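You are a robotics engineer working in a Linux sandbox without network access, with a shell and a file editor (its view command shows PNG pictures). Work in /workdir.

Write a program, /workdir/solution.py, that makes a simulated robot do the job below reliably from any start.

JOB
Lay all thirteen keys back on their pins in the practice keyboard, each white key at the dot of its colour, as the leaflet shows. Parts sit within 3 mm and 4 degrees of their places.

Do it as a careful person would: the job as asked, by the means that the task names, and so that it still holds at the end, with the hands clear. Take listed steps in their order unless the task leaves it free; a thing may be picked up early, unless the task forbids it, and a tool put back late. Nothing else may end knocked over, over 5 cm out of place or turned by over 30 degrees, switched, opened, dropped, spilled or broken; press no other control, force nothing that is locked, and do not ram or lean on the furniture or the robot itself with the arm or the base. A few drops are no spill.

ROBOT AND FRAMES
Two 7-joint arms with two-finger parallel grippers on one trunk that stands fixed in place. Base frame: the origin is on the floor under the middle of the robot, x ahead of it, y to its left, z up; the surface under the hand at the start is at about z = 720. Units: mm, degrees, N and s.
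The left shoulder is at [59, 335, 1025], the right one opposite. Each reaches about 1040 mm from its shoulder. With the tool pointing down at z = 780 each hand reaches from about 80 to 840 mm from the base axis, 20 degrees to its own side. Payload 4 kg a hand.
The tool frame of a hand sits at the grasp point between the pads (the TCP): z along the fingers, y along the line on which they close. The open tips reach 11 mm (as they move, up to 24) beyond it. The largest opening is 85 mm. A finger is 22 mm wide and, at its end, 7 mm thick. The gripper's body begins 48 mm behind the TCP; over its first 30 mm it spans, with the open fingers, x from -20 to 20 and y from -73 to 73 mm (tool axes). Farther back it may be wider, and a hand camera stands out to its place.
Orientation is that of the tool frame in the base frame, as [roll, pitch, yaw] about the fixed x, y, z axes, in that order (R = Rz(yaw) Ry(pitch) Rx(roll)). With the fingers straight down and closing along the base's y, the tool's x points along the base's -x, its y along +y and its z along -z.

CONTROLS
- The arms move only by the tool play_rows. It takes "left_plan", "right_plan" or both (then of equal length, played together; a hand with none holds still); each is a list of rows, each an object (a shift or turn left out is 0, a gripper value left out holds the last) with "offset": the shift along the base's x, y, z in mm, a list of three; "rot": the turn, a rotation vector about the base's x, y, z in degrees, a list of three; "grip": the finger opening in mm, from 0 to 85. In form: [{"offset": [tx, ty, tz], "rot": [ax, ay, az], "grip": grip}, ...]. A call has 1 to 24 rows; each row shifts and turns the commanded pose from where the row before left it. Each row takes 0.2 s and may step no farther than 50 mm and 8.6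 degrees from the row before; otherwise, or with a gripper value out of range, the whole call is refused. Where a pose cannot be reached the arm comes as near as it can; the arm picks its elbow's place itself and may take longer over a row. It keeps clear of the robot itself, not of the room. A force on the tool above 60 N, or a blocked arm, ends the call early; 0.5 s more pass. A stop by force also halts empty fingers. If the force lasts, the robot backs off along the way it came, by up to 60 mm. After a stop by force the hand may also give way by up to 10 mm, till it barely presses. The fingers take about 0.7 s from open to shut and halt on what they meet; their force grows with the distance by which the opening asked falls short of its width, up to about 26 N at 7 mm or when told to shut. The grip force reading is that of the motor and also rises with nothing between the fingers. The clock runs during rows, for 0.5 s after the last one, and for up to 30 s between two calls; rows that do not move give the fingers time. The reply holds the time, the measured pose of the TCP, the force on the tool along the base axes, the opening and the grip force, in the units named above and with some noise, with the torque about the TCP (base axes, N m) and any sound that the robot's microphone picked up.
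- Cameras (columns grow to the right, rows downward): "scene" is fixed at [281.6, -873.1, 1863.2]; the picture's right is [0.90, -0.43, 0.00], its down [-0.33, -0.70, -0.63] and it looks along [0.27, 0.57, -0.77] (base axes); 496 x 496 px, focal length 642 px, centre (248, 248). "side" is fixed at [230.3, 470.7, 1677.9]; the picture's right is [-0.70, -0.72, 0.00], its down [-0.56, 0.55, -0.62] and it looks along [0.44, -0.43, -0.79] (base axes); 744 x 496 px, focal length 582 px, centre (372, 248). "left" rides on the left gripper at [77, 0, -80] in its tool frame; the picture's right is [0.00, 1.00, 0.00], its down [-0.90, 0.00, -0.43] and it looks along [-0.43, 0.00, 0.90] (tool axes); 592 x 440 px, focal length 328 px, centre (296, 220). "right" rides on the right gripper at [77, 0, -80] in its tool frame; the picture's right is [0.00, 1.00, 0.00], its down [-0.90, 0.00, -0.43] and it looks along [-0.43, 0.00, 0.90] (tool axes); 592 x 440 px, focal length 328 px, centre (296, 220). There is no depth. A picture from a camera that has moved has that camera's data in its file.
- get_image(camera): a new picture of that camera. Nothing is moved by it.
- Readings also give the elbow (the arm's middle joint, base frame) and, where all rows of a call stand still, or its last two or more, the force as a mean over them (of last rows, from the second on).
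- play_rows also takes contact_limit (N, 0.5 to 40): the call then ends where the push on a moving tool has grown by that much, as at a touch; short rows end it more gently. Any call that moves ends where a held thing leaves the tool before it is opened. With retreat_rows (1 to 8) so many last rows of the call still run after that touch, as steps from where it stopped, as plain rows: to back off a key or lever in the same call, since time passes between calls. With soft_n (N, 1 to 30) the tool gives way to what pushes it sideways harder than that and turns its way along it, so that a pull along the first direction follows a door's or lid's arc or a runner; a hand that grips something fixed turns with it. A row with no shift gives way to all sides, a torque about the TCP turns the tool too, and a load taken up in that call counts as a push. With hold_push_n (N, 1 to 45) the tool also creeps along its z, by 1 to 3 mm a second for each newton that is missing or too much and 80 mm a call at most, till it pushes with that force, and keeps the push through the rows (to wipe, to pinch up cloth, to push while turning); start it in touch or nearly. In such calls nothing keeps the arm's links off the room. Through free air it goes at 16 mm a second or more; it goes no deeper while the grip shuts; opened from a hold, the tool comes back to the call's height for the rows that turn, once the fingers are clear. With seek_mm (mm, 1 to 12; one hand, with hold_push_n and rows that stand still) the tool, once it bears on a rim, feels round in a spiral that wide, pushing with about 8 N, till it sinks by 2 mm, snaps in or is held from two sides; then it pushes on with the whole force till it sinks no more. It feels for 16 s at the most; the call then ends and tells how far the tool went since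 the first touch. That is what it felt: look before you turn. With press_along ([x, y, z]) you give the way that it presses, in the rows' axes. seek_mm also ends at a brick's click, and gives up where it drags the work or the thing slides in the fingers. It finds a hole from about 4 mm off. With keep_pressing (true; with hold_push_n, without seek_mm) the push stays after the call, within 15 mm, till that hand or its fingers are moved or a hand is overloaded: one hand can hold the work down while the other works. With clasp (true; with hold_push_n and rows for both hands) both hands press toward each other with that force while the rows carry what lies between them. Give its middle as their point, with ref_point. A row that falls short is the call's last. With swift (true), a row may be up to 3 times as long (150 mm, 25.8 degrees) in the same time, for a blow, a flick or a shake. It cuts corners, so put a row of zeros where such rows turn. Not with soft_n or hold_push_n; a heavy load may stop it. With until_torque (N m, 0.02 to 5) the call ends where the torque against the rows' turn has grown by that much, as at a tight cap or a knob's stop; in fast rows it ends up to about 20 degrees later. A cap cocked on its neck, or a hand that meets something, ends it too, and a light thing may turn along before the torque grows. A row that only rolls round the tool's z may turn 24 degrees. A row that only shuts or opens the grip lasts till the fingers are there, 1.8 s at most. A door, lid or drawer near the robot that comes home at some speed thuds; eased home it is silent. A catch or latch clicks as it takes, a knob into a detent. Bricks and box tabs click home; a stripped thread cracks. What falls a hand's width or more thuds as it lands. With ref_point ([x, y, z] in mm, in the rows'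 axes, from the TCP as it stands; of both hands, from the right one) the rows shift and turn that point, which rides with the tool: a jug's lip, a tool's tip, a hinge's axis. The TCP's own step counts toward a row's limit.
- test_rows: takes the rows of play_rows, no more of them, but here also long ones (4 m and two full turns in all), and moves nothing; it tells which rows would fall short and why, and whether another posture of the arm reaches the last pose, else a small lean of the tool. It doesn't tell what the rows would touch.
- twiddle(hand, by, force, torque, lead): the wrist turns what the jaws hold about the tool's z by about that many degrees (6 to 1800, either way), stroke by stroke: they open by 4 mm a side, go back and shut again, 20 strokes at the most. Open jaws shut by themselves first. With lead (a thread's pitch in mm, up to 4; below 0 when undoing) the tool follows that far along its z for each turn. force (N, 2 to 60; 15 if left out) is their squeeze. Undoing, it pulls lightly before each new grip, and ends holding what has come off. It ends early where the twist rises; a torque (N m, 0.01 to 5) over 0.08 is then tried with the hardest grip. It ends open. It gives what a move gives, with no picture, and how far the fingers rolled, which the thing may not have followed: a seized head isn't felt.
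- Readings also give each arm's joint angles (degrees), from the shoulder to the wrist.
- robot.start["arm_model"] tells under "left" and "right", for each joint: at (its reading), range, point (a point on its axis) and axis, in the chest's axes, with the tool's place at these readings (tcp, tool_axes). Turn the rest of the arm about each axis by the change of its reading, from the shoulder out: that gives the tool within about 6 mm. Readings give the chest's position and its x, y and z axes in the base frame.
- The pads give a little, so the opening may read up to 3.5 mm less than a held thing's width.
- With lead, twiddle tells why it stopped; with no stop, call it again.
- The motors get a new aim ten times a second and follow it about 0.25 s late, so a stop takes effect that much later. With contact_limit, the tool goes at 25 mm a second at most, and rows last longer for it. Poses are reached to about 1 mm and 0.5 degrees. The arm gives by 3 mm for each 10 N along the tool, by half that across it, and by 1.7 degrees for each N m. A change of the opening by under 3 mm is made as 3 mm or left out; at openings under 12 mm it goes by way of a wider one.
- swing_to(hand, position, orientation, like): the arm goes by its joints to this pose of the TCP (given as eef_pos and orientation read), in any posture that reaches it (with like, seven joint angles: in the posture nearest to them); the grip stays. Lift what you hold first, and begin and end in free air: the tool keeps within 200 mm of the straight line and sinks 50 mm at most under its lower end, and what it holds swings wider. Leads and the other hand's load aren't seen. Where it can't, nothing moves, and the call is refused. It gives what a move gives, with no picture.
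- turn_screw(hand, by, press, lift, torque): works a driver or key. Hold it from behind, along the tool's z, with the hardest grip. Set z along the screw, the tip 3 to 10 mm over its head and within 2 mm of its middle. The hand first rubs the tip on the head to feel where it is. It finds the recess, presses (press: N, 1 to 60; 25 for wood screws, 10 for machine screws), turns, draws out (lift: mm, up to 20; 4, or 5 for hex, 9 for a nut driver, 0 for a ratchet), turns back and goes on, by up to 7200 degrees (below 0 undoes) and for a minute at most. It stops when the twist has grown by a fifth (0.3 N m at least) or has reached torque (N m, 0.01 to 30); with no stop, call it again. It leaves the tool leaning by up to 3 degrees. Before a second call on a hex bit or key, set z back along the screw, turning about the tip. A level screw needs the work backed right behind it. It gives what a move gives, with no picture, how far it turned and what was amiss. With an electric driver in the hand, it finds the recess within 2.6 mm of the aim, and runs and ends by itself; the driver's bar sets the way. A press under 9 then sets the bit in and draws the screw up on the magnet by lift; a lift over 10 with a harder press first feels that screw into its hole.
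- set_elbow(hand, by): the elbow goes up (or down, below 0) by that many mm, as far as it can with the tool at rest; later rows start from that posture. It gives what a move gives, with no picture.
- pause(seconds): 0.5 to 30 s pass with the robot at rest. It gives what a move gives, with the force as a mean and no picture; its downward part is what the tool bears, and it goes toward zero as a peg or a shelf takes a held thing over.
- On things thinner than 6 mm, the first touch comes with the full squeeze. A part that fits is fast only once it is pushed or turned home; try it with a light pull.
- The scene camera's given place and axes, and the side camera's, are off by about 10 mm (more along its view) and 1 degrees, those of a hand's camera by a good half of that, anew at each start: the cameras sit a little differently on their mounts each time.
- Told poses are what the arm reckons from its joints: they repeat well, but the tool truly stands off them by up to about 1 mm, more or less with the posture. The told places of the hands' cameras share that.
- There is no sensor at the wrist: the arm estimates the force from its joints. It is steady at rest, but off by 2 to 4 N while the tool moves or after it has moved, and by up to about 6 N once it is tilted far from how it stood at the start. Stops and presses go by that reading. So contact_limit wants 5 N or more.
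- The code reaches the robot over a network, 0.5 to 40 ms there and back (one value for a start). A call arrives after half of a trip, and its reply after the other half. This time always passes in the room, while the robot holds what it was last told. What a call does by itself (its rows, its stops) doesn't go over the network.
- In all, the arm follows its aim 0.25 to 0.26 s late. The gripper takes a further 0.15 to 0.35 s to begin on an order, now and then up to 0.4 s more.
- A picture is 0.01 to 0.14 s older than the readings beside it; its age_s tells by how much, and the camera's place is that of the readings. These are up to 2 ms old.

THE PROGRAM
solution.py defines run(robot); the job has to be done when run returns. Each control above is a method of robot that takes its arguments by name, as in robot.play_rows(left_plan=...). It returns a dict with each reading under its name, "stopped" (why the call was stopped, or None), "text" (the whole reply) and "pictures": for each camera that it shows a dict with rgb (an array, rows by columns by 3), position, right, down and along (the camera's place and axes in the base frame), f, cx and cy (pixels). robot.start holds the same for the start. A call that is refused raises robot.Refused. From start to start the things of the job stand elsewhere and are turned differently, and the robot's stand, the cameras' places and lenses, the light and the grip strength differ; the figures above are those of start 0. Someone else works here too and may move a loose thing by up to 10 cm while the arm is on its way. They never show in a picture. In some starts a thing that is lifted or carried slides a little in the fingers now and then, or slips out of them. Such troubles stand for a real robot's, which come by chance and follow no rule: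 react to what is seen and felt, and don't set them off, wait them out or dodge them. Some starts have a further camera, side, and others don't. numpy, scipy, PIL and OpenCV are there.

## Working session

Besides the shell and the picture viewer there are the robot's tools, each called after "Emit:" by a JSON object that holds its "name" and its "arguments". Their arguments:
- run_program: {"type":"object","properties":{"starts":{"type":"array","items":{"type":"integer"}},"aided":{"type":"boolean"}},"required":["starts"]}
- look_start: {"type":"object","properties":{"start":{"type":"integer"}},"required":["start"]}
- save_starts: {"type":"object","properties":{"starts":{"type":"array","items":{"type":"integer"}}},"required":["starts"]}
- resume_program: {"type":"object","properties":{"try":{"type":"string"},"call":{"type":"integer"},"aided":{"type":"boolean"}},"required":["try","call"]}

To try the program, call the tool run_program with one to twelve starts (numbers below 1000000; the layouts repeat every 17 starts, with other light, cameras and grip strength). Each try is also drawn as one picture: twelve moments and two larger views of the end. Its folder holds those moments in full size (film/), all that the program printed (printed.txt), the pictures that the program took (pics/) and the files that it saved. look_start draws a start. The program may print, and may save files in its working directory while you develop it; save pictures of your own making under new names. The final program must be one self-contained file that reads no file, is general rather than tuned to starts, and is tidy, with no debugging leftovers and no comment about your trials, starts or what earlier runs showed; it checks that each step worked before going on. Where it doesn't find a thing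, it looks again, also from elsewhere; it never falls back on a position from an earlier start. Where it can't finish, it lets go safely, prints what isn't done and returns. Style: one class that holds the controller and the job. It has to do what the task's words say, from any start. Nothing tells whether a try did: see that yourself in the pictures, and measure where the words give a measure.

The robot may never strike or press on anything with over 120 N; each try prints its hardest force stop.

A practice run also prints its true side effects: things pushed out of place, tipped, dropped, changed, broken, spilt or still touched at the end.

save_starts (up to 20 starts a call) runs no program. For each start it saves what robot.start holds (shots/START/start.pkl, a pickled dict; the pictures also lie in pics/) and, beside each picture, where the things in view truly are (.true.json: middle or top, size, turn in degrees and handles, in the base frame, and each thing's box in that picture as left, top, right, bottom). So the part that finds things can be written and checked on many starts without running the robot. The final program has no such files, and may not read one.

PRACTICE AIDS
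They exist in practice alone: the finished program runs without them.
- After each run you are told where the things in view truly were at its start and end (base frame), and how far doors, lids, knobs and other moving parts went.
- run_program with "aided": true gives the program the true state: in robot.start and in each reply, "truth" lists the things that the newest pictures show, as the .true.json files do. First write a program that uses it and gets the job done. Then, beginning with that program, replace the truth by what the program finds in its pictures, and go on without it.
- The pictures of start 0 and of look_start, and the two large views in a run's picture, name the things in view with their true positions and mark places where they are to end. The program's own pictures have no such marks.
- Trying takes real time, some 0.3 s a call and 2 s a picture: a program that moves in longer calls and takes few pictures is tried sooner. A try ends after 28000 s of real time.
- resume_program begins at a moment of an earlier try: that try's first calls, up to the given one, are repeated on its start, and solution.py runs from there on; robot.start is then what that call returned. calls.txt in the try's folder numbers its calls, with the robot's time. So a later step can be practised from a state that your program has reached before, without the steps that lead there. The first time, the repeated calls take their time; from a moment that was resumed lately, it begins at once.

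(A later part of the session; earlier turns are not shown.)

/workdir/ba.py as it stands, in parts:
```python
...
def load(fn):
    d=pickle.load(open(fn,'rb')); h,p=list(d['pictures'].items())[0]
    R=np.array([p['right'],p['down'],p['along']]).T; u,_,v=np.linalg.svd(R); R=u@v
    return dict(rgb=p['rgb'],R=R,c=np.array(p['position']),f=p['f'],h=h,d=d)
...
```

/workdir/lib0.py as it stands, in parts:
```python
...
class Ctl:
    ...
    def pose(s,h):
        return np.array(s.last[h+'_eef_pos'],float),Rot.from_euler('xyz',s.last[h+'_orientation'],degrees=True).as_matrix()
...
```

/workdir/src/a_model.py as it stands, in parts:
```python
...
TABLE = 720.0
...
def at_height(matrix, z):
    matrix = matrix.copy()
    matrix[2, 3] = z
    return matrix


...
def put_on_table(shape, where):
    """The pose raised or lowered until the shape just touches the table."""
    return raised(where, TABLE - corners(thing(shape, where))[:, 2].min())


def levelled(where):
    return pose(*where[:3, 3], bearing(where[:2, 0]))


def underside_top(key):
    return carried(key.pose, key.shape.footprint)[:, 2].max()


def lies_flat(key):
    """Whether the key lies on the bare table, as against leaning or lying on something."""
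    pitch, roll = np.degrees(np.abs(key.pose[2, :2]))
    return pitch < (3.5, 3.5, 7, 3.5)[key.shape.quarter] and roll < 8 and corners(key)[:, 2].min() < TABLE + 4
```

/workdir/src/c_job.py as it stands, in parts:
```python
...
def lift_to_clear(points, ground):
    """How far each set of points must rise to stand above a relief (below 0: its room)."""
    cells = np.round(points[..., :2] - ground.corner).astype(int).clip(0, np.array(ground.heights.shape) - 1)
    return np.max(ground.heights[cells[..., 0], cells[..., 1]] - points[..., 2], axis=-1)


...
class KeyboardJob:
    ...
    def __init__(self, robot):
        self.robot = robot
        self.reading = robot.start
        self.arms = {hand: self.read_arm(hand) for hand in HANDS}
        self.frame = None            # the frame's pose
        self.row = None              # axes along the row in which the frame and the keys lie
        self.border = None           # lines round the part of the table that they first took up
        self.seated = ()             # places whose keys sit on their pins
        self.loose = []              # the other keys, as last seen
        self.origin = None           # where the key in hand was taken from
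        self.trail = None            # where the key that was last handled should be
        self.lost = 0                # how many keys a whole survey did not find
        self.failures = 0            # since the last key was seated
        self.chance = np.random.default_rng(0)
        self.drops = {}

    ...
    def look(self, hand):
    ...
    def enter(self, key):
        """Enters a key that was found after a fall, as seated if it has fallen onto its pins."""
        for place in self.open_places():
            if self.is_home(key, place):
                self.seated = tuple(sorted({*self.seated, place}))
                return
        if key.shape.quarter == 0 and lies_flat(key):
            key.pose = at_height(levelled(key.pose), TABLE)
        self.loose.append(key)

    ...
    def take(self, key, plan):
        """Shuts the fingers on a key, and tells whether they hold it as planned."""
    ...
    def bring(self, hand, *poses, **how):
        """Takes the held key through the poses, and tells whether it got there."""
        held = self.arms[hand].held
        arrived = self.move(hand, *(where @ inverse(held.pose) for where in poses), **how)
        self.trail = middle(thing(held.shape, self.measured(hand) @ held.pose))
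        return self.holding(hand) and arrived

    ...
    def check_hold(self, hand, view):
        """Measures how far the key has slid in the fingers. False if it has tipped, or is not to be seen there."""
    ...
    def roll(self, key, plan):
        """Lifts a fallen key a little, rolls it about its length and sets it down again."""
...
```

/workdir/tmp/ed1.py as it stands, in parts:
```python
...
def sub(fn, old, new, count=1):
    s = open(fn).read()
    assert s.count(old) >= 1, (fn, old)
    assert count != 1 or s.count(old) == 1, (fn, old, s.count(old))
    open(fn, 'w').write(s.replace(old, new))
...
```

```bash
cd /workdir && sed -n 470,930p src/c_job.py
```

```text
    def search_at(self, point, fallen=True):
        hand = self.hands_for(point)[0]
        if self.ready(hand):
            view = self.view_of(hand, point - 45 * unit(point - self.arms[hand].shoulder), 370)
            self.note_keys(view)
            if fallen and self.missing():
                self.note_fallen_keys(hand, view)

    def search_near(self, point):
        """Looks at a place where something has changed, and round it while a key is missing."""
        self.search_at(point)
        for shift in ((0, 130, 0), (0, -130, 0), (110, 0, 0), (-110, 0, 0)):
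            if len(self.missing()) > self.lost:
                self.search_at(point + self.row[:3, :3] @ shift)

    def survey(self):
        """Looks over the table on both sides of the frame, ever further out, until no key is missing."""
        rounds = [[(0, 260), (0, 460), (0, -320)], [(0, -220), (0, -450), (0, 360), (0, 0), (0, 580)],
                  [(ahead, aside) for ahead in (130, -100) for aside in (470, 230, 0, -230, -450)]]
        for stops in rounds:
            points = [carried(self.row, (ahead, aside, 0)) for ahead, aside in stops]
            for point in sorted(points, key=lambda point: self.arms[self.hands_for(point)[0]].parked):
                if self.missing():
                    self.search_at(point, fallen=stops is not rounds[0] or self.border is not None)
        self.lost = len(self.missing())

    def take_stock(self):
        """Finds all keys, and notes the part of the table that is known to be clear of other things."""
        centre = self.frame[:3, 3]
        askew = (bearing(self.frame[:2, 0]) - bearing(centre) + 45) % 90 - 45
        self.row = pose(*centre, bearing(centre) + askew)
        self.survey()
        taken = np.vstack([corners(item) for item in (self.keyboard(), *self.loose)])
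        self.border = spatial.ConvexHull(taken[:, :2]).equations

    def outside(self, points):
        """How far the points lie beyond that part of the table."""
        return np.max(points[..., :2] @ self.border[:, :2].T + self.border[:, 2], axis=-1)

    # ------------------------------------------------------------ planning

    def drop_height(self, place, grasps):
        """How far above its seat a key must be let go, in each grasp, for the fingers to clear its neighbours."""
        points = carried(seat(place) @ grasps, finger_skin(KEYS[KINDS[place]].width + 6))
        return np.maximum(lift_to_clear(points, relief([thing(frame_shape(self.seated), np.eye(4))], 0)) + 1.5, 1.0)

    def whim(self, size=None):
        """Small chance costs, so that what has failed is tried in another way."""
        return self.chance.uniform(0, 4 * min(self.failures, 3), size)

    def lifted(self, key):
        """The level pose over the key that clears everything and lets no part of it sink."""
        return at_height(levelled(key.pose), max(TABLE + self.CARRY, underside_top(key) + 10))

    def plan_grasp(self, key, ground, goal, extra=0.0):
        """The best hand, grasp and opening to take the key and bring it over the goal, or None."""
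        grasps = side_grasps(key.shape.kind, key.shape.quarter)
        stops = [key.pose, self.lifted(key), at_height(goal, TABLE + self.CARRY), goal]
        costs = np.array([self.effort(hand, key, *(stop @ grasps.tools for stop in stops)) for hand in HANDS])
        costs += grasps.costs + extra + self.whim(costs.shape)
        for play in (12, 6):
            clear = self.fingers_clear(grasps, np.isfinite(costs).any(0), key.pose, play, ground)
            if clear.any():
                hand, i = np.unravel_index(np.where(clear, costs, np.inf).argmin(), costs.shape)
                return Record(hand=HANDS[hand], grasp=grasps.tools[i], width=grasps.widths[i], play=play,
                              sidestep=0, goal=goal, cost=costs[hand, i])
        return None

    @staticmethod
    def fingers_clear(grasps, which, where, play, ground):
        """Which of the chosen grasps of a key at that pose leave room for the fingers, open by play."""
        clear = np.zeros(len(which), bool)
        for width in np.unique(grasps.widths[which]):
            some = which & (grasps.widths == width)
            clear[some] = lift_to_clear(carried(where @ grasps.tools[some], finger_skin(width + play)), ground) < -1
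        return clear

    def plan_lay(self, key, ground, place):
        """The way to bring an upright key straight to its pins, or None."""
        situation = (place, *self.seated)
        if situation not in self.drops:
            grasps = side_grasps(KINDS[place], 0)
            self.drops[situation] = np.where(grasps.sighted, self.drop_height(place, grasps.tools), np.inf)
        drops = self.drops[situation]
        return self.plan_grasp(key, ground, self.frame @ seat(place),
                               np.where(drops < 22, drops + 2 * np.maximum(drops - 18, 0), np.inf))

    def plan_roll(self, key, ground):
        """The way to roll a fallen key towards upright where it lies, or None if there is no room or reach."""
        options, ways = [], rolling_grasps(key.shape) if lies_flat(key) else []
        for (grasp, width, roll, sidestep, cost), shift in product(ways, span(18, 6)):
            goal = put_on_table(key.shape, rolled(thing(key.shape, levelled(key.pose) @ pose(y=shift)), roll))
            tools = np.array([key.pose @ pose(y=sidestep), goal, raised(key.pose, self.CARRY), raised(goal, 50)]) @ grasp
            points = carried(tools[:2], hand_skin(width + 8)).reshape(-1, 3)
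            beyond = self.outside(points)
            if (np.any((beyond > 25) & (points[:, 2] < TABLE + 70)) or lift_to_clear(points, ground) > -1
                    or lift_to_clear(carried(goal, key.shape.footprint + (0, 0, 4)), ground) > 0):
                continue
            cost += abs(shift) / 6 + max(beyond.max(), 0) / 50 + self.whim()
            options += [Record(hand=hand, grasp=grasp, width=width, play=8, sidestep=sidestep, goal=goal, roll=roll,
                               cost=cost + self.effort(hand, key, *tools)) for hand in HANDS]
        return min((plan for plan in options if np.isfinite(plan.cost)), key=lambda plan: plan.cost, default=None)

    def on_clear_ground(self, shape, spots):
        """Whether a key at these poses lies, all but its very ends, on the part of the table that is known."""
        body = shape.footprint[(shape.footprint[:, 0] > shape.front + 30) & (shape.footprint[:, 0] < shape.tail - 30)]
        return self.outside(carried(spots, body)).max(-1) < 4

    def free_spots(self, key, around):
        """Poses for the key on the clear part of the table, apart from all else; the roomiest first."""
        taken = spatial.cKDTree(np.vstack([carried(other.pose, other.shape.footprint) for other in around])[:, :2])
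        steps = lattice(span(90, 30), span(640, 6), [0], [0], [0], [0, 180])
        spots = nudged(put_on_table(key.shape, self.row), steps)
        spots = spots[self.on_clear_ground(key.shape, spots)]
        room = taken.query(carried(spots, key.shape.footprint)[..., :2])[0].min(1)
        costs = np.linalg.norm(spots[:, :2, 3] - key.pose[:2, 3], axis=1) / 40 - np.minimum(room, 36)
        return [spots[i] for i in np.argsort(costs) if room[i] > 10]

    def plan_relay(self, key, around, suits):
        """The way to carry the key to a free spot that suits what is to follow, or None."""
        ground, grasps = relief(around), side_grasps(key.shape.kind, key.shape.quarter)
        clear = self.fingers_clear(grasps, np.isfinite(grasps.costs), key.pose, 6, ground)
        spots = self.free_spots(key, around)[:250] if clear.any() else ()
        for errors, spot in product(((0, -3, 3), (0,)), spots):
            if all(suits(thing(key.shape, spot @ pose(y=error)), ground) for error in errors):
                roomy = self.fingers_clear(grasps, clear, spot, 8, ground)
                plan = self.plan_grasp(key, ground, spot, np.where(roomy, 0, np.inf))
                if plan:
                    return plan
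        return None

    def plan_drag(self, key, ground):
        """The way to draw a key that cannot be gripped where it lies to where it can, or None."""
        if self.plan_grasp(key, ground, key.pose):
            return None
        tools, costs = pressing_poses(key.shape)
        shifts = lattice(span(60, 30), span(24, 8), [0])
        for shift in sorted(shifts, key=lambda shift: abs(shift[0]) / 3 + abs(abs(shift[1]) - 16)):
            goal = pose(*levelled(key.pose)[:3, :3] @ shift) @ key.pose
            body = carried(goal, key.shape.footprint + (0, 0, 4))
            if (lift_to_clear(body, ground) > 0 or not self.on_clear_ground(key.shape, goal)
                    or not self.plan_grasp(thing(key.shape, goal), ground, goal)):
                continue
            stops = [where @ tools for where in (raised(key.pose, self.CARRY), key.pose, goal)]
            clear = np.all([lift_to_clear(carried(stop, finger_skin(0)), ground) < -1 for stop in stops], axis=0)
            totals = [np.where(clear, costs + self.whim(len(costs)) + self.effort(hand, key, *stops), np.inf)
                      for hand in HANDS]
            hand, i = np.unravel_index(np.argmin(totals), np.shape(totals))
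            if np.isfinite(totals[hand][i]):
                return Record(hand=HANDS[hand], grasp=tools[i], width=0, play=0, sidestep=0, goal=goal, cost=totals[hand][i])
        return None

    def way_for(self, key, around, action, planner):
        """The action itself if it can be done with the key where it lies, else a move that makes it possible."""
        ground = relief(around)
        for step, planning in ((action, lambda: planner(key, ground)),
                               (self.relay, lambda: self.plan_relay(key, around, planner)),
                               (self.drag, lambda: self.plan_drag(key, ground))):
            plan = planning()
            if plan:
                return step, key, plan
        return None

    def make_room(self, key, action, planner):
        """A move of another key without which there would be a way for this one, or None."""
        for other in sorted(self.others(key), key=partial(gap_between, key)):
            way = self.way_for(key, [item for item in self.around(key) if item is not other], action, planner)
            if way:
                needed = (key, other, thing(key.shape, way[2].goal))
                plan = self.plan_relay(other, self.around(other),
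                                       lambda moved, _: min(gap_between(moved, item) for item in needed) > 12)
                if plan:
                    return self.relay, other, plan
        return None

    def candidates(self, place):
        """The loose keys that may belong to a place: upright ones first, black ones from left to right."""
        kind = KINDS[place]
        way = np.sign(self.frame[:2, 1] @ self.row[:2, 1])
        keys = [key for key in self.loose if key.shape.kind == kind or key.shape.quarter and BLACK not in (kind, key.shape.kind)]
        return sorted(keys, key=lambda key: (key.shape.quarter > 0, -way * middle(key) @ self.row[:3, 1]))

    # ------------------------------------------------------------ handling a key

    def holding(self, hand):
        """Whether a key is still between the fingers."""
        if self.opening(hand) < 6:
            self.arms[hand].held = None
        return self.arms[hand].held is not None

    def approach(self, key, plan):
        """Brings the fingers just over a key, with two looks on the way to see that it still lies there."""
        hand, around = plan.hand, self.around(key)
        above = at_height(key.pose, max(key.pose[2, 3] + 60, TABLE + self.CARRY + 10))
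        if not (self.ready(hand) and self.travel(hand, above @ plan.grasp, grip=plan.width + plan.play)):
            return False
        self.loose = self.others(key)
        for height in (40, 30):
            view = self.look(hand)
            seen = fit([view], best_of([view], key, level_poses(key.pose, 5, 2), around), ON_TABLE, around)
            if seen.count >= 15 and seen.score < 0.65:
                return False
            key.pose = seen.pose
            if not self.move(hand, raised(key.pose @ pose(y=plan.sidestep), height) @ plan.grasp, pace=25):
                return False
        return True

    def take(self, key, plan):
        """Shuts the fingers on a key, and tells whether they hold it as planned."""
        hand = plan.hand
        if not self.approach(key, plan):
            return False
        self.origin = key.pose
        if self.move(hand, *(key.pose @ pose(y=share * plan.sidestep) @ plan.grasp for share in (1, -0.15)), feel=self.TOUCH):
            self.grip(hand, 0)
            if abs(self.opening(hand) - plan.width) < 3.5 or not lies_flat(key) and self.opening(hand) > 8:
                x, _, z, _, pitch, _ = step_between(key.pose @ plan.grasp, self.measured(hand))
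                self.arms[hand].held = thing(key.shape, inverse(nudged(plan.grasp, (x, 0, z, 0, pitch, 0))))
                if self.check_hold(hand, self.look(hand)) or not lies_flat(key):
                    return True
        self.let_go(hand, plan.width + plan.play)
        return False

    def let_go(self, hand, opening):
        self.grip(hand, opening)
        self.arms[hand].held = None
        self.move(hand, raised(self.arms[hand].aim, 50), pace=15)

    def bring(self, hand, *poses, **how):
        """Takes the held key through the poses, and tells whether it got there."""
        held = self.arms[hand].held
        arrived = self.move(hand, *(where @ inverse(held.pose) for where in poses), **how)
        self.trail = middle(thing(held.shape, self.measured(hand) @ held.pose))
        return self.holding(hand) and arrived

    def in_hand(self, hand):
        arm = self.arms[hand]
        return thing(arm.held.shape, arm.aim @ arm.held.pose)

    def lift(self, hand):
        """Lifts the held key clear, its lower end first. Off the frame it goes by feel, since a pin may catch."""
        key = self.in_hand(hand)
        stops = [] if lies_flat(key) else [at_height(levelled(key.pose), underside_top(key))]
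        return self.bring(hand, *stops, self.lifted(key), pace=20, feel=self.TUG * self.over_frame(middle(key)))

    def carry(self, hand, goal):
        """Brings the lifted key over the goal."""
        heights = (self.in_hand(hand).pose[2, 3], TABLE + self.CARRY)
        return self.bring(hand, *(at_height(goal, height) for height in heights), pace=30)

    def check_hold(self, hand, view):
        """Measures how far the key has slid in the fingers. False if it has tipped, or is not to be seen there."""
        held = self.arms[hand].held
        pinch = carried(inverse(held.pose), (0, 0, FINGER_TIP - 6))
        key = thing(held_shape(held.shape, pinch), view.tool @ held.pose @ pose(*pinch))
        slides = lattice(span(15, 0.75), [0], span(6, 1), [0], span(12, 1.5), [0])
        seen = best_of([view], key, nudged(key.pose, slides), costs=np.abs(slides) @ (5, 0, 12, 0, 12, 0) / 1000)
        seen = fit([view], seen, (1.5, 0.7, 1, 0.2, 0.5, 0.5))
        if seen.score < 0.65:
            return seen.count < 15
        # One view tells the depth and the pitch too roughly to steer by.
        x, y, depth, _, pitch, yaw = step_between(key.pose, seen.pose)
        held.pose = held.pose @ pose(*pinch) @ pose(x, y, 0, yaw) @ pose(*-pinch)
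        return abs(depth) < 5 and abs(pitch) < 5

    def lower(self, hand, spot):
        """Lowers the held key at the spot until it touches."""
        self.bring(hand, put_on_table(self.arms[hand].held.shape, spot), feel=self.TOUCH)

    def set_down(self, hand, spot):
        """Puts the held key on the table at the spot or, if it can't get there, down where it is."""
        width = self.opening(hand)
        arrived = self.lift(hand) and self.carry(hand, spot) and self.bring(hand, raised(spot, 40), pace=20)
        if self.holding(hand):
            self.lower(hand, spot if arrived else self.in_hand(hand).pose)
        self.let_go(hand, width + 8)
        return arrived

    def on_pins(self, place, key):
        """Whether both pins of the place have entered the slots of a key at that pose."""
        mouths = carried(inverse(self.frame) @ key, [(0, 0, 0), (GUIDE_X - PIN_X[place], 0, 0)])
        pins = [(PIN_X[place], PIN_Y[place]), (GUIDE_X, PIN_Y[place])]
        return np.all(np.abs(mouths[:, :2] - pins) < (6, 4)) and np.all(mouths[:, 2] < (PIN_TOP - 7, GUIDE_TOP - 4))

    def lower_onto_pins(self, hand, place):
        """Lowers the held key over its two pins, and tells whether they went in."""
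        arm = self.arms[hand]
        for _ in range(3):
            if not (self.lift(hand) and self.check_hold(hand, self.look(hand))
                    and self.carry(hand, self.frame @ seat(place))):
                return False
            view = self.look(hand)
            if not self.check_hold(hand, view):
                return False
            key = thing(arm.held.shape, view.tool @ arm.held.pose)
            found = self.frame_in(view, self.frame, 3, (1.5, 1.5, 0.5, 0.1, 0.1, 0.3), [key])
            drop = self.drop_height(place, inverse(arm.held.pose)[None])[0]
            if found is None or drop > 25:
                return False
            self.frame = at_height(levelled(found), TABLE)
            goal = self.frame @ seat(place)
            if self.bring(hand, at_height(goal, TABLE + self.HOVER), pace=10):
                self.bring(hand, raised(goal, drop), feel=self.TOUCH)
            if not self.holding(hand):
                return False
            view = self.look(hand)
            if self.check_hold(hand, view) and self.on_pins(place, view.tool @ arm.held.pose):
                return True
        return False

    def is_home(self, key, place):
        error = step_between(self.frame @ seat(place), key.pose)
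        return key.shape is KEYS[KINDS[place]] and np.all(np.abs(error) < (3, 2.5, 4, 5, 2.5, 2))

    def sits(self, view, place):
        """Whether the view shows the right key home on the pins of a place."""
        shape = KEYS[KINDS[place]]
        around = [thing(frame_shape(tuple(other for other in self.seated if other != place)), self.frame)]
        seen = fit([view], thing(shape, self.frame @ seat(place)), (0.5, 0.5, 4, 0.5, 1.5, 0.7), around)
        # Ebony against the frame's dark floor shows no outline, so only the other edges are judged.
        edges = edges_in_sight(view, thing(some_edges(shape, ~shape.outline), seen.pose), around)
        return (len(edges.points) >= 30 and agreement(view, edges, seen.pose[None])[0] > 0.7
                and self.is_home(seen, place) and not 28 < dot_error(view, seen) < np.inf)

    def inspect(self, places):
        """Looks at the frame and keeps as seated only those of the places whose keys are seen to be home."""
        hand = min(self.hands_for(self.frame[:3, 3]), key=lambda hand: self.arms[hand].parked)
        doubtful = list(places)
        for height, aside in ((330, 0), (290, -40), (290, 40)):
            if doubtful and self.ready(hand):
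                view = self.view_of(hand, carried(self.frame, (0, aside, 0)) - 35 * self.row[:3, 0], height)
                found = self.frame_in(view, self.frame, 4)
                if found is None and not self.seek_frame():
                    return False
                self.frame = self.frame if found is None else found
                doubtful = [place for place in doubtful if not self.sits(view, place)]
        self.seated = tuple(sorted({*self.seated, *places} - {*doubtful}))
        return not doubtful

    def lay(self, key, plan, place):
        """Takes a key to its pins. One that will not go on is put back where it was."""
        hand = plan.hand
        if not self.take(key, plan):
            return False
        if self.lower_onto_pins(hand, place):
            self.let_go(hand, plan.width + 6)
        elif self.holding(hand):
            self.set_down(hand, self.origin)
            self.seek_frame()
            return False
        return self.over_frame(self.trail) and self.inspect([place])

    def relay(self, key, plan):
        """Moves a key to another spot on the table."""
        if not self.take(key, plan):
            return False
        done = self.set_down(plan.hand, plan.goal)
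        if not lies_flat(key):
            self.seek_frame()
        return done

    def drag(self, key, plan):
        """Draws a key a little way over the table under the shut fingertips."""
        hand, arm = plan.hand, self.arms[plan.hand]
        shift = pose(*plan.goal[:3, 3] - key.pose[:3, 3])
        if not self.approach(key, plan):
            return False
        touched = not self.move(hand, raised(key.pose, -6) @ plan.grasp, feel=self.TOUCH)
        done = touched and self.stroke(hand, shift @ arm.aim)
        self.move(hand, raised(arm.aim, 50), pace=15)
        return done

    def roll(self, key, plan):
        """Lifts a fallen key a little, rolls it about its length and sets it down again."""
        hand = plan.hand
        if not self.take(key, plan):
            return False
        shift = plan.goal[:3, 3] - rolled(key, plan.roll)[:3, 3]
        turning = [raised(pose(*share * shift) @ rolled(key, share * plan.roll), 12) for share in np.linspace(0, 1, 14)]
        done = self.bring(hand, *turning, pace=8) and self.bring(hand, plan.goal, feel=self.TOUCH)
        if self.holding(hand) and not done:
            self.lower(hand, self.in_hand(hand).pose)
        self.let_go(hand, plan.width + plan.play)
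        return done

    # ------------------------------------------------------------ the whole job

    def next_action(self):
        """What to do next: a key that lies on something goes to the table; else the first open place is served."""
        for key in self.loose:
            plan = None if lies_flat(key) else self.plan_relay(key, self.around(key), lambda moved, ground: True)
            if plan:
                return self.relay, key, plan
        for place in self.open_places():
            tasks = [(key, self.roll, self.plan_roll) if key.shape.quarter else
                     (key, partial(self.lay, place=place), partial(self.plan_lay, place=place))
                     for key in self.candidates(place)]
            for key, action, planner in tasks:
                step = self.way_for(key, self.around(key), action, planner)
                if step:
                    return step
            for task in tasks[:1]:
                step = self.make_room(*task)
                if step:
                    return step
        return None

    def act(self, action, key, plan):
        """Does one action, and looks for the key afterwards unless it has ended on its pins."""
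        before, self.trail = len(self.seated), middle(key)
        done = action(key, plan)
        self.failures = 0 if len(self.seated) > before else self.failures + (not done)
        if len(self.seated) == before and self.frame is not None:
            self.search_near(at_height(pose(*self.trail), TABLE)[:3, 3])
            if len(self.missing()) > self.lost:
                self.survey()

    def work(self):
        if not self.seek_frame():
            return
        self.take_stock()
        fresh_looks = 0
        for _ in range(5 * len(NOTES)):
            if len(self.seated) == len(NOTES) and self.inspect(self.seated):
                return
            step = self.next_action() if self.frame is not None and self.failures < 10 else None
            if step:
                self.act(*step)
            elif fresh_looks < 2 and self.seek_frame():
                fresh_looks += 1
                self.inspect(range(len(NOTES)))
                self.loose, self.failures = [], self.failures // 2
                self.survey()
            else:
                return

    def run(self):
        try:
            self.work()
        except self.robot.Refused as refusal:
            print(f"The robot refused a move: {refusal}")
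        finally:
            for hand in HANDS:
                if self.holding(hand):
                    self.set_down(hand, self.origin)
                self.park(hand)
            left = ", ".join(NOTES[place] for place in self.open_places())
            print(f"Not laid on their pins: {left}" if left else "All thirteen keys sit on their pins.")


def run(robot):
    KeyboardJob(robot).run()
```

```bash
cd /workdir && cat src/dev.py tmp/inject.py tmp/ed1.py ev.sh off.py; ls runs; nproc
```

```text
# ---- development logging (not part of the final program)
import pickle as _pk, functools as _ft, time as _time
np.set_printoptions(precision=2, suppress=True, linewidth=170)
_lines = []; _count = []
def _say(text, loud=False):
    _lines.append(text)
    if loud and sum(_count) < 6: _count.append(1); print(text[:110])
def _fmt(v):
    if isinstance(v, np.ndarray) and v.shape == (4, 4):
        e = Rotation.from_matrix(v[:3, :3]).as_euler('xyz', degrees=True)
        return '<%.1f %.1f %.1f|%.1f %.1f %.1f>' % (*v[:3, 3], *e)
    if isinstance(v, Record):
        if hasattr(v, 'rgb'): return 'view%s' % getattr(v, 'n', '')
        if hasattr(v, 'grasp'): return 'plan(%s c=%.1f tip=%s %s)' % (v.hand, v.cost, carried(v.grasp, (0, 0, FINGER_TIP)).round(0), _fmt(v.grasp).split('|')[1])
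        if hasattr(v, 'shape'): return '%s/%s%s%s' % (getattr(v.shape, 'kind', 'frame'), getattr(v.shape, 'quarter', ''), _fmt(v.pose), ' s=%.2f n=%d' % (v.score, v.count) if hasattr(v, 'count') else '')
    if isinstance(v, dict): return '{}'
    if isinstance(v, partial): return v.func.__name__ + str(v.keywords)
    if callable(v): return getattr(v, '__name__', '?')
    if isinstance(v, (list, tuple)): return '[' + ' '.join(_fmt(x) for x in v[:3]) + ']'
    if isinstance(v, (float, np.floating)): return '%.2f' % v
    return str(v)
class _Rec:
    def __init__(s, r): s.r = r; s.start = r.start; s.Refused = r.Refused; s.n = 0; s.log = []; s.truth = None
    def __getattr__(s, name):
        def call(**kw):
            try: out = getattr(s.r, name)(**kw)
            except s.Refused as e:
                _say('   REFUSED %s %s' % (name, e), True); s.log.append((name, kw, None)); raise
            s.n += 1; s.log.append((name, kw, {x: y for x, y in out.items() if x not in ('pictures', 'truth')}))
            if out.get('stopped'): _say('   STOP #%d %s' % (s.n, out['stopped'][:90]), 'contact' not in out['stopped'])
            for l in out['text'].split('\n'):
                if any(w in l.lower() for w in ('sound', 'heard', 'thud', 'click', 'microph')): _say('   SOUND #%d %s' % (s.n, l[:150]), True)
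            return out
        return call
_last = {}
_fit0 = fit
def fit(*a, **k):
    _last['fit'] = r = _fit0(*a, **k); return r
_lfk0 = locate_fallen_key
def locate_fallen_key(views, rough, kinds):
    r = _lfk0(views, rough, kinds); _say('   fallen %s: %s -> %s merit %.2f' % ([v.n for v in views], _fmt(rough), _fmt(r), getattr(r, 'merit', -1)), True); return r
def _wrap(name, extra=None, only_false=False, loud='false'):
    f = getattr(KeyboardJob, name)
    @_ft.wraps(f)
    def g(self, *a, **k):
        r = f(self, *a, **k)
        bad = r is None or (isinstance(r, (bool, np.bool_)) and not r)
        if only_false and not bad: return r
        _say('#%d t%.0f %s(%s) -> %s %s' % (self.robot.n, self.reading['time'], name, ', '.join(_fmt(x) for x in a[:2]), _fmt(r), extra(self, a, r) if extra else ''), loud == 'always' or (loud == 'false' and bad))
        return r
    setattr(KeyboardJob, name, g)
_sc = lambda s, a, r: 's=%.2f n=%d' % (_last['fit'].score, _last['fit'].count)
_look0 = KeyboardJob.look
def _look(self, hand):
    v = _look0(self, hand); v.n = self.robot.n; return v
KeyboardJob.look = _look
_keys = lambda s, a, r: 'missing %s; ' % s.missing() + ' '.join('%s/%d(%.0f,%.0f,%.0f)' % (k.shape.kind, k.shape.quarter, *middle(k)[:2], bearing(k.pose[:2, 0])) for k in s.loose)
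_wrap('move', lambda s, a, r: 'at %s q=%s F=%s' % (_fmt(s.measured(a[0])), s.reading[a[0] + '_joint angles'], s.reading[a[0] + '_ft_force']), True, 'never')
_wrap('swing'); _wrap('locate_frame', lambda s, a, r: _fmt(s.frame)); _wrap('frame_in', _sc)
_wrap('calibrate', lambda s, a, r: '%s %s' % (s.arms[a[0]].mount_error, _fmt(s.frame)))
_wrap('survey', _keys, loud='never'); _wrap('search_at', _keys, loud='never'); _wrap('next_action')
_wrap('take', lambda s, a, r: _sc(s, a, r) + ' w=%.1f q=%s' % (s.opening(a[1].hand), s.reading[a[1].hand + '_joint angles']))
_wrap('check_hold', lambda s, a, r: _sc(s, a, r) + ' w=%.1f F=%s %s' % (s.opening(a[0]), s.reading[a[0] + '_ft_force'], _fmt(inverse(s.arms[a[0]].held.pose))))
_wrap('lift', lambda s, a, r: 'w=%.1f F=%s' % (s.opening(a[0]), s.reading[a[0] + '_ft_force']), True); _wrap('set_down', loud='false')
_wrap('lay', loud='never'); _wrap('roll', loud='always'); _wrap('relay', loud='always'); _wrap('lower_onto_pins', loud='never'); _wrap('inspect')
_wrap('sits', lambda s, a, r: _sc(s, a, r) + ' %s' % step_between(s.frame @ seat(a[1]), _last['fit'].pose))
_wrap('drag', loud='always'); _wrap('approach', _sc, True, 'never'); _wrap('stroke', lambda s, a, r: _fmt(s.measured(a[0])) + str(s.reading[a[0] + '_ft_force']), loud='never'); _wrap('on_pins'); _wrap('travel', None, True)
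for _n in EXTRA: _wrap(_n)
def run(robot):
    rec = _Rec(robot); t0 = _time.time(); job = KeyboardJob(rec)
    try: job.run()
    except Exception:
        import traceback; _say(traceback.format_exc()); print(traceback.format_exc())
    finally:
        _count.clear(); _say('real %.0f s, cpu %.0f s, sim %.0f s' % (_time.time() - t0, _time.process_time(), job.reading['time']), True)
        open('dev.txt', 'w').write('\n'.join(_lines) + '\n')
        _pk.dump(rec.log, open('log.pkl', 'wb'))

# ---- fault injection (development only): drops a carried key at a random row of the carry
_carry0 = KeyboardJob.carry
_inj = {}
def _carry(self, hand, goal):
    rng = _inj.setdefault('rng', np.random.default_rng(int(abs(self.robot.start['left_eef_pos'][0]) * 10) + SEED))
    if not self.over_frame(goal[:3, 3]) or _inj.get('n', 0) >= MOST or rng.uniform() > RATE:
        return _carry0(self, hand, goal)
    _inj['n'] = _inj.get('n', 0) + 1
    arm = self.arms[hand]
    poses = [arm.aim] + self.path(hand, arm.aim, at_height(goal, TABLE + self.CARRY) @ inverse(arm.held.pose), 30)
    k = min(24, max(1, int(round(len(poses) - 1 - abs(rng.normal(0, SPREAD)) / 30))))
    rows = self.rows(poses[:k + 1])
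    rows[max(0, len(rows) - 2)]['grip'] = arm.held.shape.width + 12.0
    self.reading = self.robot.play_rows(**{hand + '_plan': rows})
    self.reading = self.robot.play_rows(**{hand + '_plan': [{'grip': 0.0}, {}, {}]})
    arm.aim = self.measured(hand)
    self.trail = middle(thing(arm.held.shape, arm.aim @ arm.held.pose))
    _say('#%d INJECT drop of %s at %s in the frame, seated %d' % (self.robot.n, arm.held.shape.kind, _fmt(inverse(self.frame) @ arm.aim @ arm.held.pose), len(self.seated)), True)
    self.holding(hand)
    return False
KeyboardJob.carry = _carry
SEED, MOST, RATE, SPREAD = 0, 3, 0.25, 170
import re
def sub(fn, old, new, count=1):
    s = open(fn).read()
    assert s.count(old) >= 1, (fn, old)
    assert count != 1 or s.count(old) == 1, (fn, old, s.count(old))
    open(fn, 'w').write(s.replace(old, new))
A, B, C = 'src/a_model.py', 'src/b_vision.py', 'src/c_job.py'
#!/bin/bash
# the events of a run, without the routine
grep -vE "check_hold.*True|frame_in.*<.*-> <|on_pins.*True|lower_onto_pins|sits\(|inspect.*True| lay\(|swing|search_at|take\(.*True|STOP" runs/$1*/dev.txt | grep -vE "merit (0\.[0-5]|-)" | sed -E 's/ s=[0-9.]+ n=[0-9]+//g; s/next_action\(\) -> //; s/\.[0-9]([ |>])/\1/g; s/ t[0-9]+ / /; s/ q=\[[^]]*\]//' | cut -c1-${2:-150}
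"""offline helpers: load a run's pictures"""
import json, glob, os, pickle, runpy, types, numpy as np, cv2
from PIL import Image
np.set_printoptions(precision=2, suppress=True, linewidth=170)
def lib():
    src = ''.join(open('/workdir/src/'+f).read() for f in ('a_model.py','b_vision.py','c_job.py'))
    m = types.ModuleType('sol'); exec(compile(src,'sol','exec'), m.__dict__); return m
S = lib()
def pic(fn):
    d = json.load(open(fn[:-4]+'.json')); d['rgb'] = np.array(Image.open(fn).convert('RGB')); return d
def pics(run):
    """call number -> (camera, picture)"""
    run = glob.glob('/workdir/runs/%s*'%run)[0]
    calls = [l.split() for l in open(run+'/calls.txt')]
    nums = [int(c[0]) for c in calls if c[-1]=='get_image']
    files = sorted((f for f in glob.glob(run+'/pics/*.png') if not os.path.basename(f).startswith('000')), key=lambda f:int(os.path.basename(f).split('_')[0]))
    nums = nums[-len(files):]
    return {n:f for n,f in zip(nums,files)}
def log(run):
    return pickle.load(open(glob.glob('/workdir/runs/%s*'%run)[0]+'/log.pkl','rb'))
MOUNT = None
def mount():
    st = pickle.load(open('/workdir/shots/0/start.pkl','rb'))
    r,p,y = st['left_orientation']
    return S.inverse(S.pose(*st['left_eef_pos'],y,p,r)) @ S.camera_pose(st['pictures']['left'])
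MOUNT = mount()
import functools
@functools.cache
def run_mount(run, hand):
    run = os.path.basename(run); L = log(run); ms = []
    for n, fn in pics(run).items():
        if fn.endswith(hand + '.png') and n >= 2 and n - 2 < len(L) and L[n-2][0] == 'play_rows' and L[n-2][2] and len(ms) < 9:
            o = L[n-2][2]; r, p, y = o[hand + '_orientation']
            ms.append(S.step_between(MOUNT, S.inverse(S.pose(*o[hand + '_eef_pos'], y, p, r)) @ S.camera_pose(json.load(open(fn[:-4] + '.json')))))
    return S.nudged(MOUNT, np.median(ms, axis=0))
def view(fn, err=None, opening=85):
    p = pic(fn); told = S.camera_pose(p)
    tool = told @ S.inverse(run_mount(os.path.dirname(os.path.dirname(fn)), fn[:-4].split('_')[-1]) if '/runs/' in fn else MOUNT)
    v = S.make_view(p, told if err is None else S.nudged(told, np.array(err,float)), [S.thing(S.gripper_shape(opening, 8 if err is None else 1.5), tool)])
    v.tool = tool; v.told = told; v.raw = p['rgb']; return v
def fmt(v):
    e = S.Rotation.from_matrix(v[:3, :3]).as_euler('xyz', degrees=True)
    return '<%.1f %.1f %.1f|%.1f %.1f %.1f>' % (*v[:3, 3], *e)
def draw(v, items, sc=2):
    im = cv2.resize(v.raw, None, fx=sc, fy=sc, interpolation=cv2.INTER_CUBIC)
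    for it in items:
        e = S.edges_in_sight(v, it, [o for o in items if o is not it])
        px, nr = S.edge_pixels(v, e, it.pose)
        for p,s in zip(px, S.edge_strength(v, e, px, nr)):
            cv2.circle(im, tuple(int(round(x*16)) for x in (p+0.5)*sc-0.5), 20, (0,255,0) if s>3 else (255,0,255), -1, cv2.LINE_AA, 4)
    return im
002_start0
003_start0
004_start0
005_start0
006_start0
007_start0
008_start0
009_start0
010_start0
011_start0
012_start19
012_start21
012_start24
012_start32
013_start35
013_start37
013_start39
013_start40
013_start43
013_start45
013_start47
013_start50
014_start51
014_start53
014_start55
014_start58
014_start59
014_start61
014_start63
014_start65
2
```

```bash
cd /workdir && cp -r src src_v4 && cat tmp/ed1.py > tmp/e.py && cat >> tmp/e.py <<'EOF'
sub(A, '''def underside_top(key):''', '''def settled(key):
    """The pose of a key that lies flat, rid of the errors of sight in its height and its roll."""
    pitch = -np.degrees(np.arcsin(key.pose[2, 0])) if key.shape.quarter else 0
    return put_on_table(key.shape, levelled(key.pose) @ pose(pitch=pitch))


def underside_top(key):''')
sub(C, '''        if key.shape.quarter == 0 and lies_flat(key):
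            key.pose = at_height(levelled(key.pose), TABLE)
''', '''        if lies_flat(key):
            key.pose = settled(key)
''')
sub(C, '''or lift_to_clear(points, ground) > -1
''', '''or lift_to_clear(points, ground) > -0.5
''')
sub(C, '''4 * min(self.failures, 3), size)''', '''4 * np.clip(self.failures - 1, 0, 3), size)''')
sub(C, '''self.failures + (not done)''', '''self.failures + (0.4 if done else 1)''')
sub(C, '''        self.failures = 0            # since the last key was seated''', '''        self.failures = 0            # since the last key was seated; a detour counts as part of one''')
sub(C, '''    def take(self, key, plan):
        """Shuts the fingers on a key, and tells whether they hold it as planned."""''', '''    def take(self, key, plan, by_sight=True):
        """Shuts the fingers on a key, and tells by their opening, and by sight, whether they hold it as planned."""''')
sub(C, '''                if self.check_hold(hand, self.look(hand)) or not lies_flat(key):''', '''                if not by_sight or self.check_hold(hand, self.look(hand)) or not lies_flat(key):''')
sub(C, '''        hand = plan.hand
        if not self.take(key, plan):
            return False
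        shift =''', '''        hand = plan.hand
        if not self.take(key, plan, by_sight=False):
            return False
        shift =''')
sub(C, '''and self.bring(hand, plan.goal, feel=self.TOUCH)''', '''and self.bring(hand, plan.goal, feel=2 * self.TOUCH)''')
sub(C, '''        for shift in sorted(shifts, key=lambda shift: abs(shift[0]) / 3 + abs(abs(shift[1]) - 16)):''',
'''        sideways = 16 * (key.shape.quarter % 2)      # a key that stands on a narrow face would tip over
        for shift in sorted(shifts, key=lambda shift: abs(shift[0]) / 3 + 3 * abs(abs(shift[1]) - sideways)):''')
EOF
python3 tmp/e.py && ./ev.sh 014_start55 | tail -60
```

```text
   fallen [663, 665, 667]: G/0<574 -421 771|-2 1 -47> -> G/0<565 -429 779|-46 1 -46> merit 0.88
#692 survey() -> None missing ['low C']; G/0(563,-413,-46)
#692 [relay G/0<565 -429 779|-46 1 -46> plan(right c=2 tip=[28.  0.  5.] 180 -10 0>)] 
#697 approach(G/0<564 -428 779|-46 0 -46>, plan(right c=2 tip=[28.  0.  5.] 180 -10 0>)) -> False
#697 take(G/0<564 -428 779|-46 0 -46>, plan(right c=2 tip=[28.  0.  5.] 180 -10 0>)) -> False w=24
#697 relay(G/0<564 -428 779|-46 0 -46>, plan(right c=2 tip=[28.  0.  5.] 180 -10 0>)) -> False 
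   fallen [776, 782, 784]: G/2<566 -437 735|-8 -6 -44> -> G/2<565 -428 780|-45 1 -47> merit 0.65
#825 survey() -> None missing ['low C', 'G']; 
#825 None 
#827 locate_frame(right, [ 493.24 -461.32  720.  ]) -> True <492 -461 720|0 0 -46>
#833 inspect(range(0, 13)) -> False 
   fallen [890, 892, 894]: G/0<576 -420 771|-1 0 -46> -> G/0<565 -429 777|-47 1 -46> merit 0.90
#912 survey() -> None missing ['low C']; G/0(563,-413,-46)
#912 [relay G/0<565 -429 777|-47 1 -46> plan(right c=1 tip=[24.  0.  5.] 180 -10 0>)] 
#917 approach(G/0<564 -428 778|-47 1 -46>, plan(right c=1 tip=[24.  0.  5.] 180 -10 0>)) -> False
#917 take(G/0<564 -428 778|-47 1 -46>, plan(right c=1 tip=[24.  0.  5.] 180 -10 0>)) -> False w=24
#917 relay(G/0<564 -428 778|-47 1 -46>, plan(right c=1 tip=[24.  0.  5.] 180 -10 0>)) -> False 
   fallen [924, 926, 928]: G/0<576 -418 773|1 0 -47> -> G/0<565 -428 778|-46 1 -46> merit 0.94
#932 [relay G/0<565 -428 778|-46 1 -46> plan(right c=1 tip=[24.  0.  5.] 180 -10 0>)] 
#936 approach(G/0<564 -428 778|-46 1 -46>, plan(right c=1 tip=[24.  0.  5.] 180 -10 0>)) -> False
#936 take(G/0<564 -428 778|-46 1 -46>, plan(right c=1 tip=[24.  0.  5.] 180 -10 0>)) -> False w=24
#936 relay(G/0<564 -428 778|-46 1 -46>, plan(right c=1 tip=[24.  0.  5.] 180 -10 0>)) -> False 
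   fallen [962, 964, 966]: G/0<574 -419 773|2 2 -46> -> G/0<565 -428 779|-47 1 -46> merit 0.91
#966 [relay G/0<565 -428 779|-47 1 -46> plan(right c=1 tip=[24.  0.  5.] 180 -10 0>)] 
#970 approach(G/0<564 -428 779|-47 0 -46>, plan(right c=1 tip=[24.  0.  5.] 180 -10 0>)) -> False
#970 take(G/0<564 -428 779|-47 0 -46>, plan(right c=1 tip=[24.  0.  5.] 180 -10 0>)) -> False w=24
#970 relay(G/0<564 -428 779|-47 0 -46>, plan(right c=1 tip=[24.  0.  5.] 180 -10 0>)) -> False 
   fallen [1053, 1055, 1057]: G/0<574 -421 772|-2 1 -47> -> G/0<565 -429 779|-46 1 -46> merit 0.94
#1097 survey() -> None missing ['low C']; G/0(562,-413,-46)
#1097 [relay G/0<565 -429 779|-46 1 -46> plan(right c=2 tip=[36.  0.  7.] 180 -20 0>)] 
#1102 approach(G/0<564 -428 779|-46 1 -46>, plan(right c=2 tip=[36.  0.  7.] 180 -20 0>)) -> False
#1102 take(G/0<564 -428 779|-46 1 -46>, plan(right c=2 tip=[36.  0.  7.] 180 -20 0>)) -> False w=24
#1102 relay(G/0<564 -428 779|-46 1 -46>, plan(right c=2 tip=[36.  0.  7.] 180 -20 0>)) -> False 
   fallen [1169, 1171, 1173]: G/0<574 -423 768|-2 -4 -44> -> G/0<565 -429 779|-46 1 -46> merit 0.94
#1201 survey() -> None missing ['low C']; G/0(562,-413,-46)
#1201 [relay G/0<565 -429 779|-46 1 -46> plan(right c=3 tip=[48.  0.  6.] 180 -15 0>)] 
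#1206 approach(G/0<564 -428 779|-46 1 -46>, plan(right c=3 tip=[48.  0.  6.] 180 -15 0>)) -> False
#1206 take(G/0<564 -428 779|-46 1 -46>, plan(right c=3 tip=[48.  0.  6.] 180 -15 0>)) -> False w=24
#1206 relay(G/0<564 -428 779|-46 1 -46>, plan(right c=3 tip=[48.  0.  6.] 180 -15 0>)) -> False 
   fallen [1269, 1271, 1273]: G/0<574 -423 767|-2 -4 -44> -> G/0<565 -429 779|-46 1 -46> merit 0.93
#1310 survey() -> None missing ['low C']; G/0(562,-413,-46)
#1310 [relay G/0<565 -429 779|-46 1 -46> plan(right c=2 tip=[20.  0.  8.] 180 -25 0>)] 
#1315 approach(G/0<565 -428 779|-46 0 -46>, plan(right c=2 tip=[20.  0.  8.] 180 -25 0>)) -> False
#1315 take(G/0<565 -428 779|-46 0 -46>, plan(right c=2 tip=[20.  0.  8.] 180 -25 0>)) -> False w=24
#1315 relay(G/0<565 -428 779|-46 0 -46>, plan(right c=2 tip=[20.  0.  8.] 180 -25 0>)) -> False 
   fallen [1386, 1388, 1390]: G/0<573 -422 768|-2 0 -46> -> G/0<565 -428 779|-46 1 -46> merit 0.95
#1415 survey() -> None missing ['low C']; G/0(562,-412,-46)
#1415 [relay G/0<565 -428 779|-46 1 -46> plan(right c=4 tip=[28.  0.  5.] 180 -10 0>)] 
#1420 approach(G/0<565 -428 779|-46 0 -46>, plan(right c=4 tip=[28.  0.  5.] 180 -10 0>)) -> False
#1420 take(G/0<565 -428 779|-46 0 -46>, plan(right c=4 tip=[28.  0.  5.] 180 -10 0>)) -> False w=24
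#1420 relay(G/0<565 -428 779|-46 0 -46>, plan(right c=4 tip=[28.  0.  5.] 180 -10 0>)) -> False 
   fallen [1503, 1505, 1507]: G/0<574 -421 772|-1 -1 -46> -> G/0<565 -428 779|-46 1 -46> merit 0.84
#1544 survey() -> None missing ['low C']; G/0(562,-413,-46)
#1544 [relay G/0<565 -428 779|-46 1 -46> plan(right c=1 tip=[28.  0.  6.] 180 -15 0>)] 
#1549 approach(G/0<565 -428 779|-46 1 -46>, plan(right c=1 tip=[28.  0.  6.] 180 -15 0>)) -> False
#1549 take(G/0<565 -428 779|-46 1 -46>, plan(right c=1 tip=[28.  0.  6.] 180 -15 0>)) -> False w=24
#1549 relay(G/0<565 -428 779|-46 1 -46>, plan(right c=1 tip=[28.  0.  6.] 180 -15 0>)) -> False 
   fallen [1616, 1622, 1624]: G/2<566 -436 736|-8 -5 -44> -> G/2<565 -428 779|-46 1 -46> merit 0.65
#1653 survey() -> None missing ['low C', 'G']; 
real 4377 s, cpu 872 s, sim 3221 s
```

```bash
cd /workdir && grep -h -B1 -A3 "lift(" runs/01[123]*/dev.txt | head -20; grep -h "STOP" runs/01[123]*/dev.txt | cut -c1-120 | sed -E 's/#[0-9]+//' | sort | uniq -c | sort -rn | head -20
```

```text
     11    STOP  stopped in row 6 (right hand): the force on the tool changed by as much as was asked; the 
      5    STOP  stopped in row 7 (right hand): the force on the tool changed by as much as was asked; the 
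      4    STOP  stopped in row 5 (right hand): the force on the tool changed by as much as was asked; the 
      3    STOP  stopped in row 4 (right hand): the held thing left the tool; the commanded pose is now the
      3    STOP  stopped in row 4 (right hand): the force on the tool changed by as much as was asked; the 
      2    STOP  stopped in row 7 (right hand): the held thing left the tool; the commanded pose is now the
      2    STOP  stopped in row 4 (left hand): the held thing left the tool; the commanded pose is now the 
      1    STOP  stopped in row 8 (right hand): the force on the tool changed by as much as was asked; the 
      1    STOP  stopped in row 7 (left hand): the held thing left the tool; the commanded pose is now the 
      1    STOP  stopped in row 6 (left hand): the held thing left the tool; the commanded pose is now the 
      1    STOP  stopped in row 5 (right hand): the held thing left the tool; the commanded pose is now the
      1    STOP  stopped in row 12 (right hand): the held thing left the tool; the commanded pose is now th
```

```bash
cd /workdir && python3 -c "
import json,glob
f=sorted(glob.glob('shots/0/**/*.true.json',recursive=True)+glob.glob('pics/*.true.json'))[0]
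d=json.load(open(f)); print(f); 
d=d if isinstance(d,list) else d.get('things',d)
for t in list(d)[:4]: print(t)
"; grep -h -A8 "held thing left" runs/013*/dev.txt | grep -E "held thing|search_at|fallen" | cut -c1-130 | head -30
```

```text
shots/0/pics/000_left.true.json
{'name': 'keyboard frame', 'centre': [653.0, -43.0, 750.0], 'size': [220.0, 288.0, 60.0], 'yaw': -96.0, 'tilt': 0, 'foot_top_z': [720.0, 780.0], 'box': [0, 140, 199, 387]}
{'name': 'white key', 'centre': [755.0, 334.0, 734.0], 'size': [22.0, 250.0, 28.0], 'yaw': -92.0, 'tilt': 0, 'foot_top_z': [720.0, 748.0], 'box': [395, 250, 448, 409]}
{'name': 'black key', 'centre': [721.0, 146.0, 735.0], 'size': [12.0, 200.0, 31.0], 'yaw': -94.0, 'tilt': 0, 'foot_top_z': [720.0, 751.0], 'box': [258, 244, 274, 380]}
{'name': 'white key', 'centre': [675.0, -375.0, 734.0], 'size': [22.0, 250.0, 28.0], 'yaw': -94.0, 'tilt': 0, 'foot_top_z': [720.0, 748.0]}
   STOP #137 stopped in row 7 (left hand): the held thing left the tool; the commanded pose is now the 
#139 t262 search_at([694.19 262.16 720.  ]) -> None missing []; E/0(705,54,1) B/0(643,135,-1) G/0(661,194,6) A/0(659,-266,-5) blac
   STOP #167 stopped in row 6 (left hand): the held thing left the tool; the commanded pose is now the 
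#169 t304 search_at([705.78  54.24 720.  ]) -> None missing []; E/0(711,55,2) G/0(661,195,6) B/0(643,135,-1) A/0(659,-266,-5) blac
   STOP #160 stopped in row 5 (right hand): the held thing left the tool; the commanded pose is now the
   fallen [162, 164, 166]: F/3<768.7 -487.2 719.9|0.5 -0.2 -3.6> s=1.00 n=93 -> F/3<768.7 -487.0 719.9|0.6 -0.1 -3.7> s=0.97 n=93 
#166 t305 search_at([ 740.47 -456.9   720.  ]) -> None missing []; high C/0(642,-376,3) A/0(681,-283,-3) black/0(724,-322,-5) blac
   STOP #297 stopped in row 4 (right hand): the held thing left the tool; the commanded pose is now the
#299 t522 search_at([ 722.48 -319.41  720.  ]) -> None missing []; black/0(725,-321,-5) A/0(681,-283,-3) high C/0(642,-376,3) blac
   STOP #342 stopped in row 12 (right hand): the held thing left the tool; the commanded pose is now th
   fallen [346, 348, 350]: black/0<765.8 -175.5 750.2|-11.5 -0.9 -22.9> s=0.96 n=76 -> black/0<765.1 -175.8 751.3|-11.2 0.1 -22.4>
   fallen [346, 352, 354]: A/0<713.6 -243.1 768.7|-9.2 1.5 -22.5> s=0.95 n=99 -> A/0<714.6 -242.7 764.9|-9.9 0.2 -22.9> s=0.76 n=1
   fallen [346, 356, 358]: A/0<731.7 -204.0 755.3|-8.3 -1.5 -23.8> s=0.89 n=112 -> A/0<730.1 -205.0 758.1|-8.8 0.1 -23.0> s=0.78 n
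#358 t622 search_at([ 713.54 -315.32  720.  ]) -> None missing ['A', 'black']; high C/0(642,-376,3) black/0(687,-520,-3) B/0(651,1
   fallen [360, 362, 364]: black/0<764.8 -174.9 750.5|-8.7 -0.4 -22.7> s=1.00 n=79 -> black/0<764.3 -175.3 751.3|-10.5 0.2 -22.5> 
   fallen [360, 366, 368]: high C/0<731.3 -207.7 767.2|4.2 8.4 -22.8> s=0.60 n=123 -> high C/0<727.7 -208.7 758.3|-5.7 0.0 -23.1> 
   STOP #209 stopped in row 4 (left hand): the held thing left the tool; the commanded pose is now the 
#211 t377 search_at([655.24 223.24 720.  ]) -> None missing []; A/0(698,-234,1) high C/0(689,-330,2) black/0(707,-285,6) black/0(6
```

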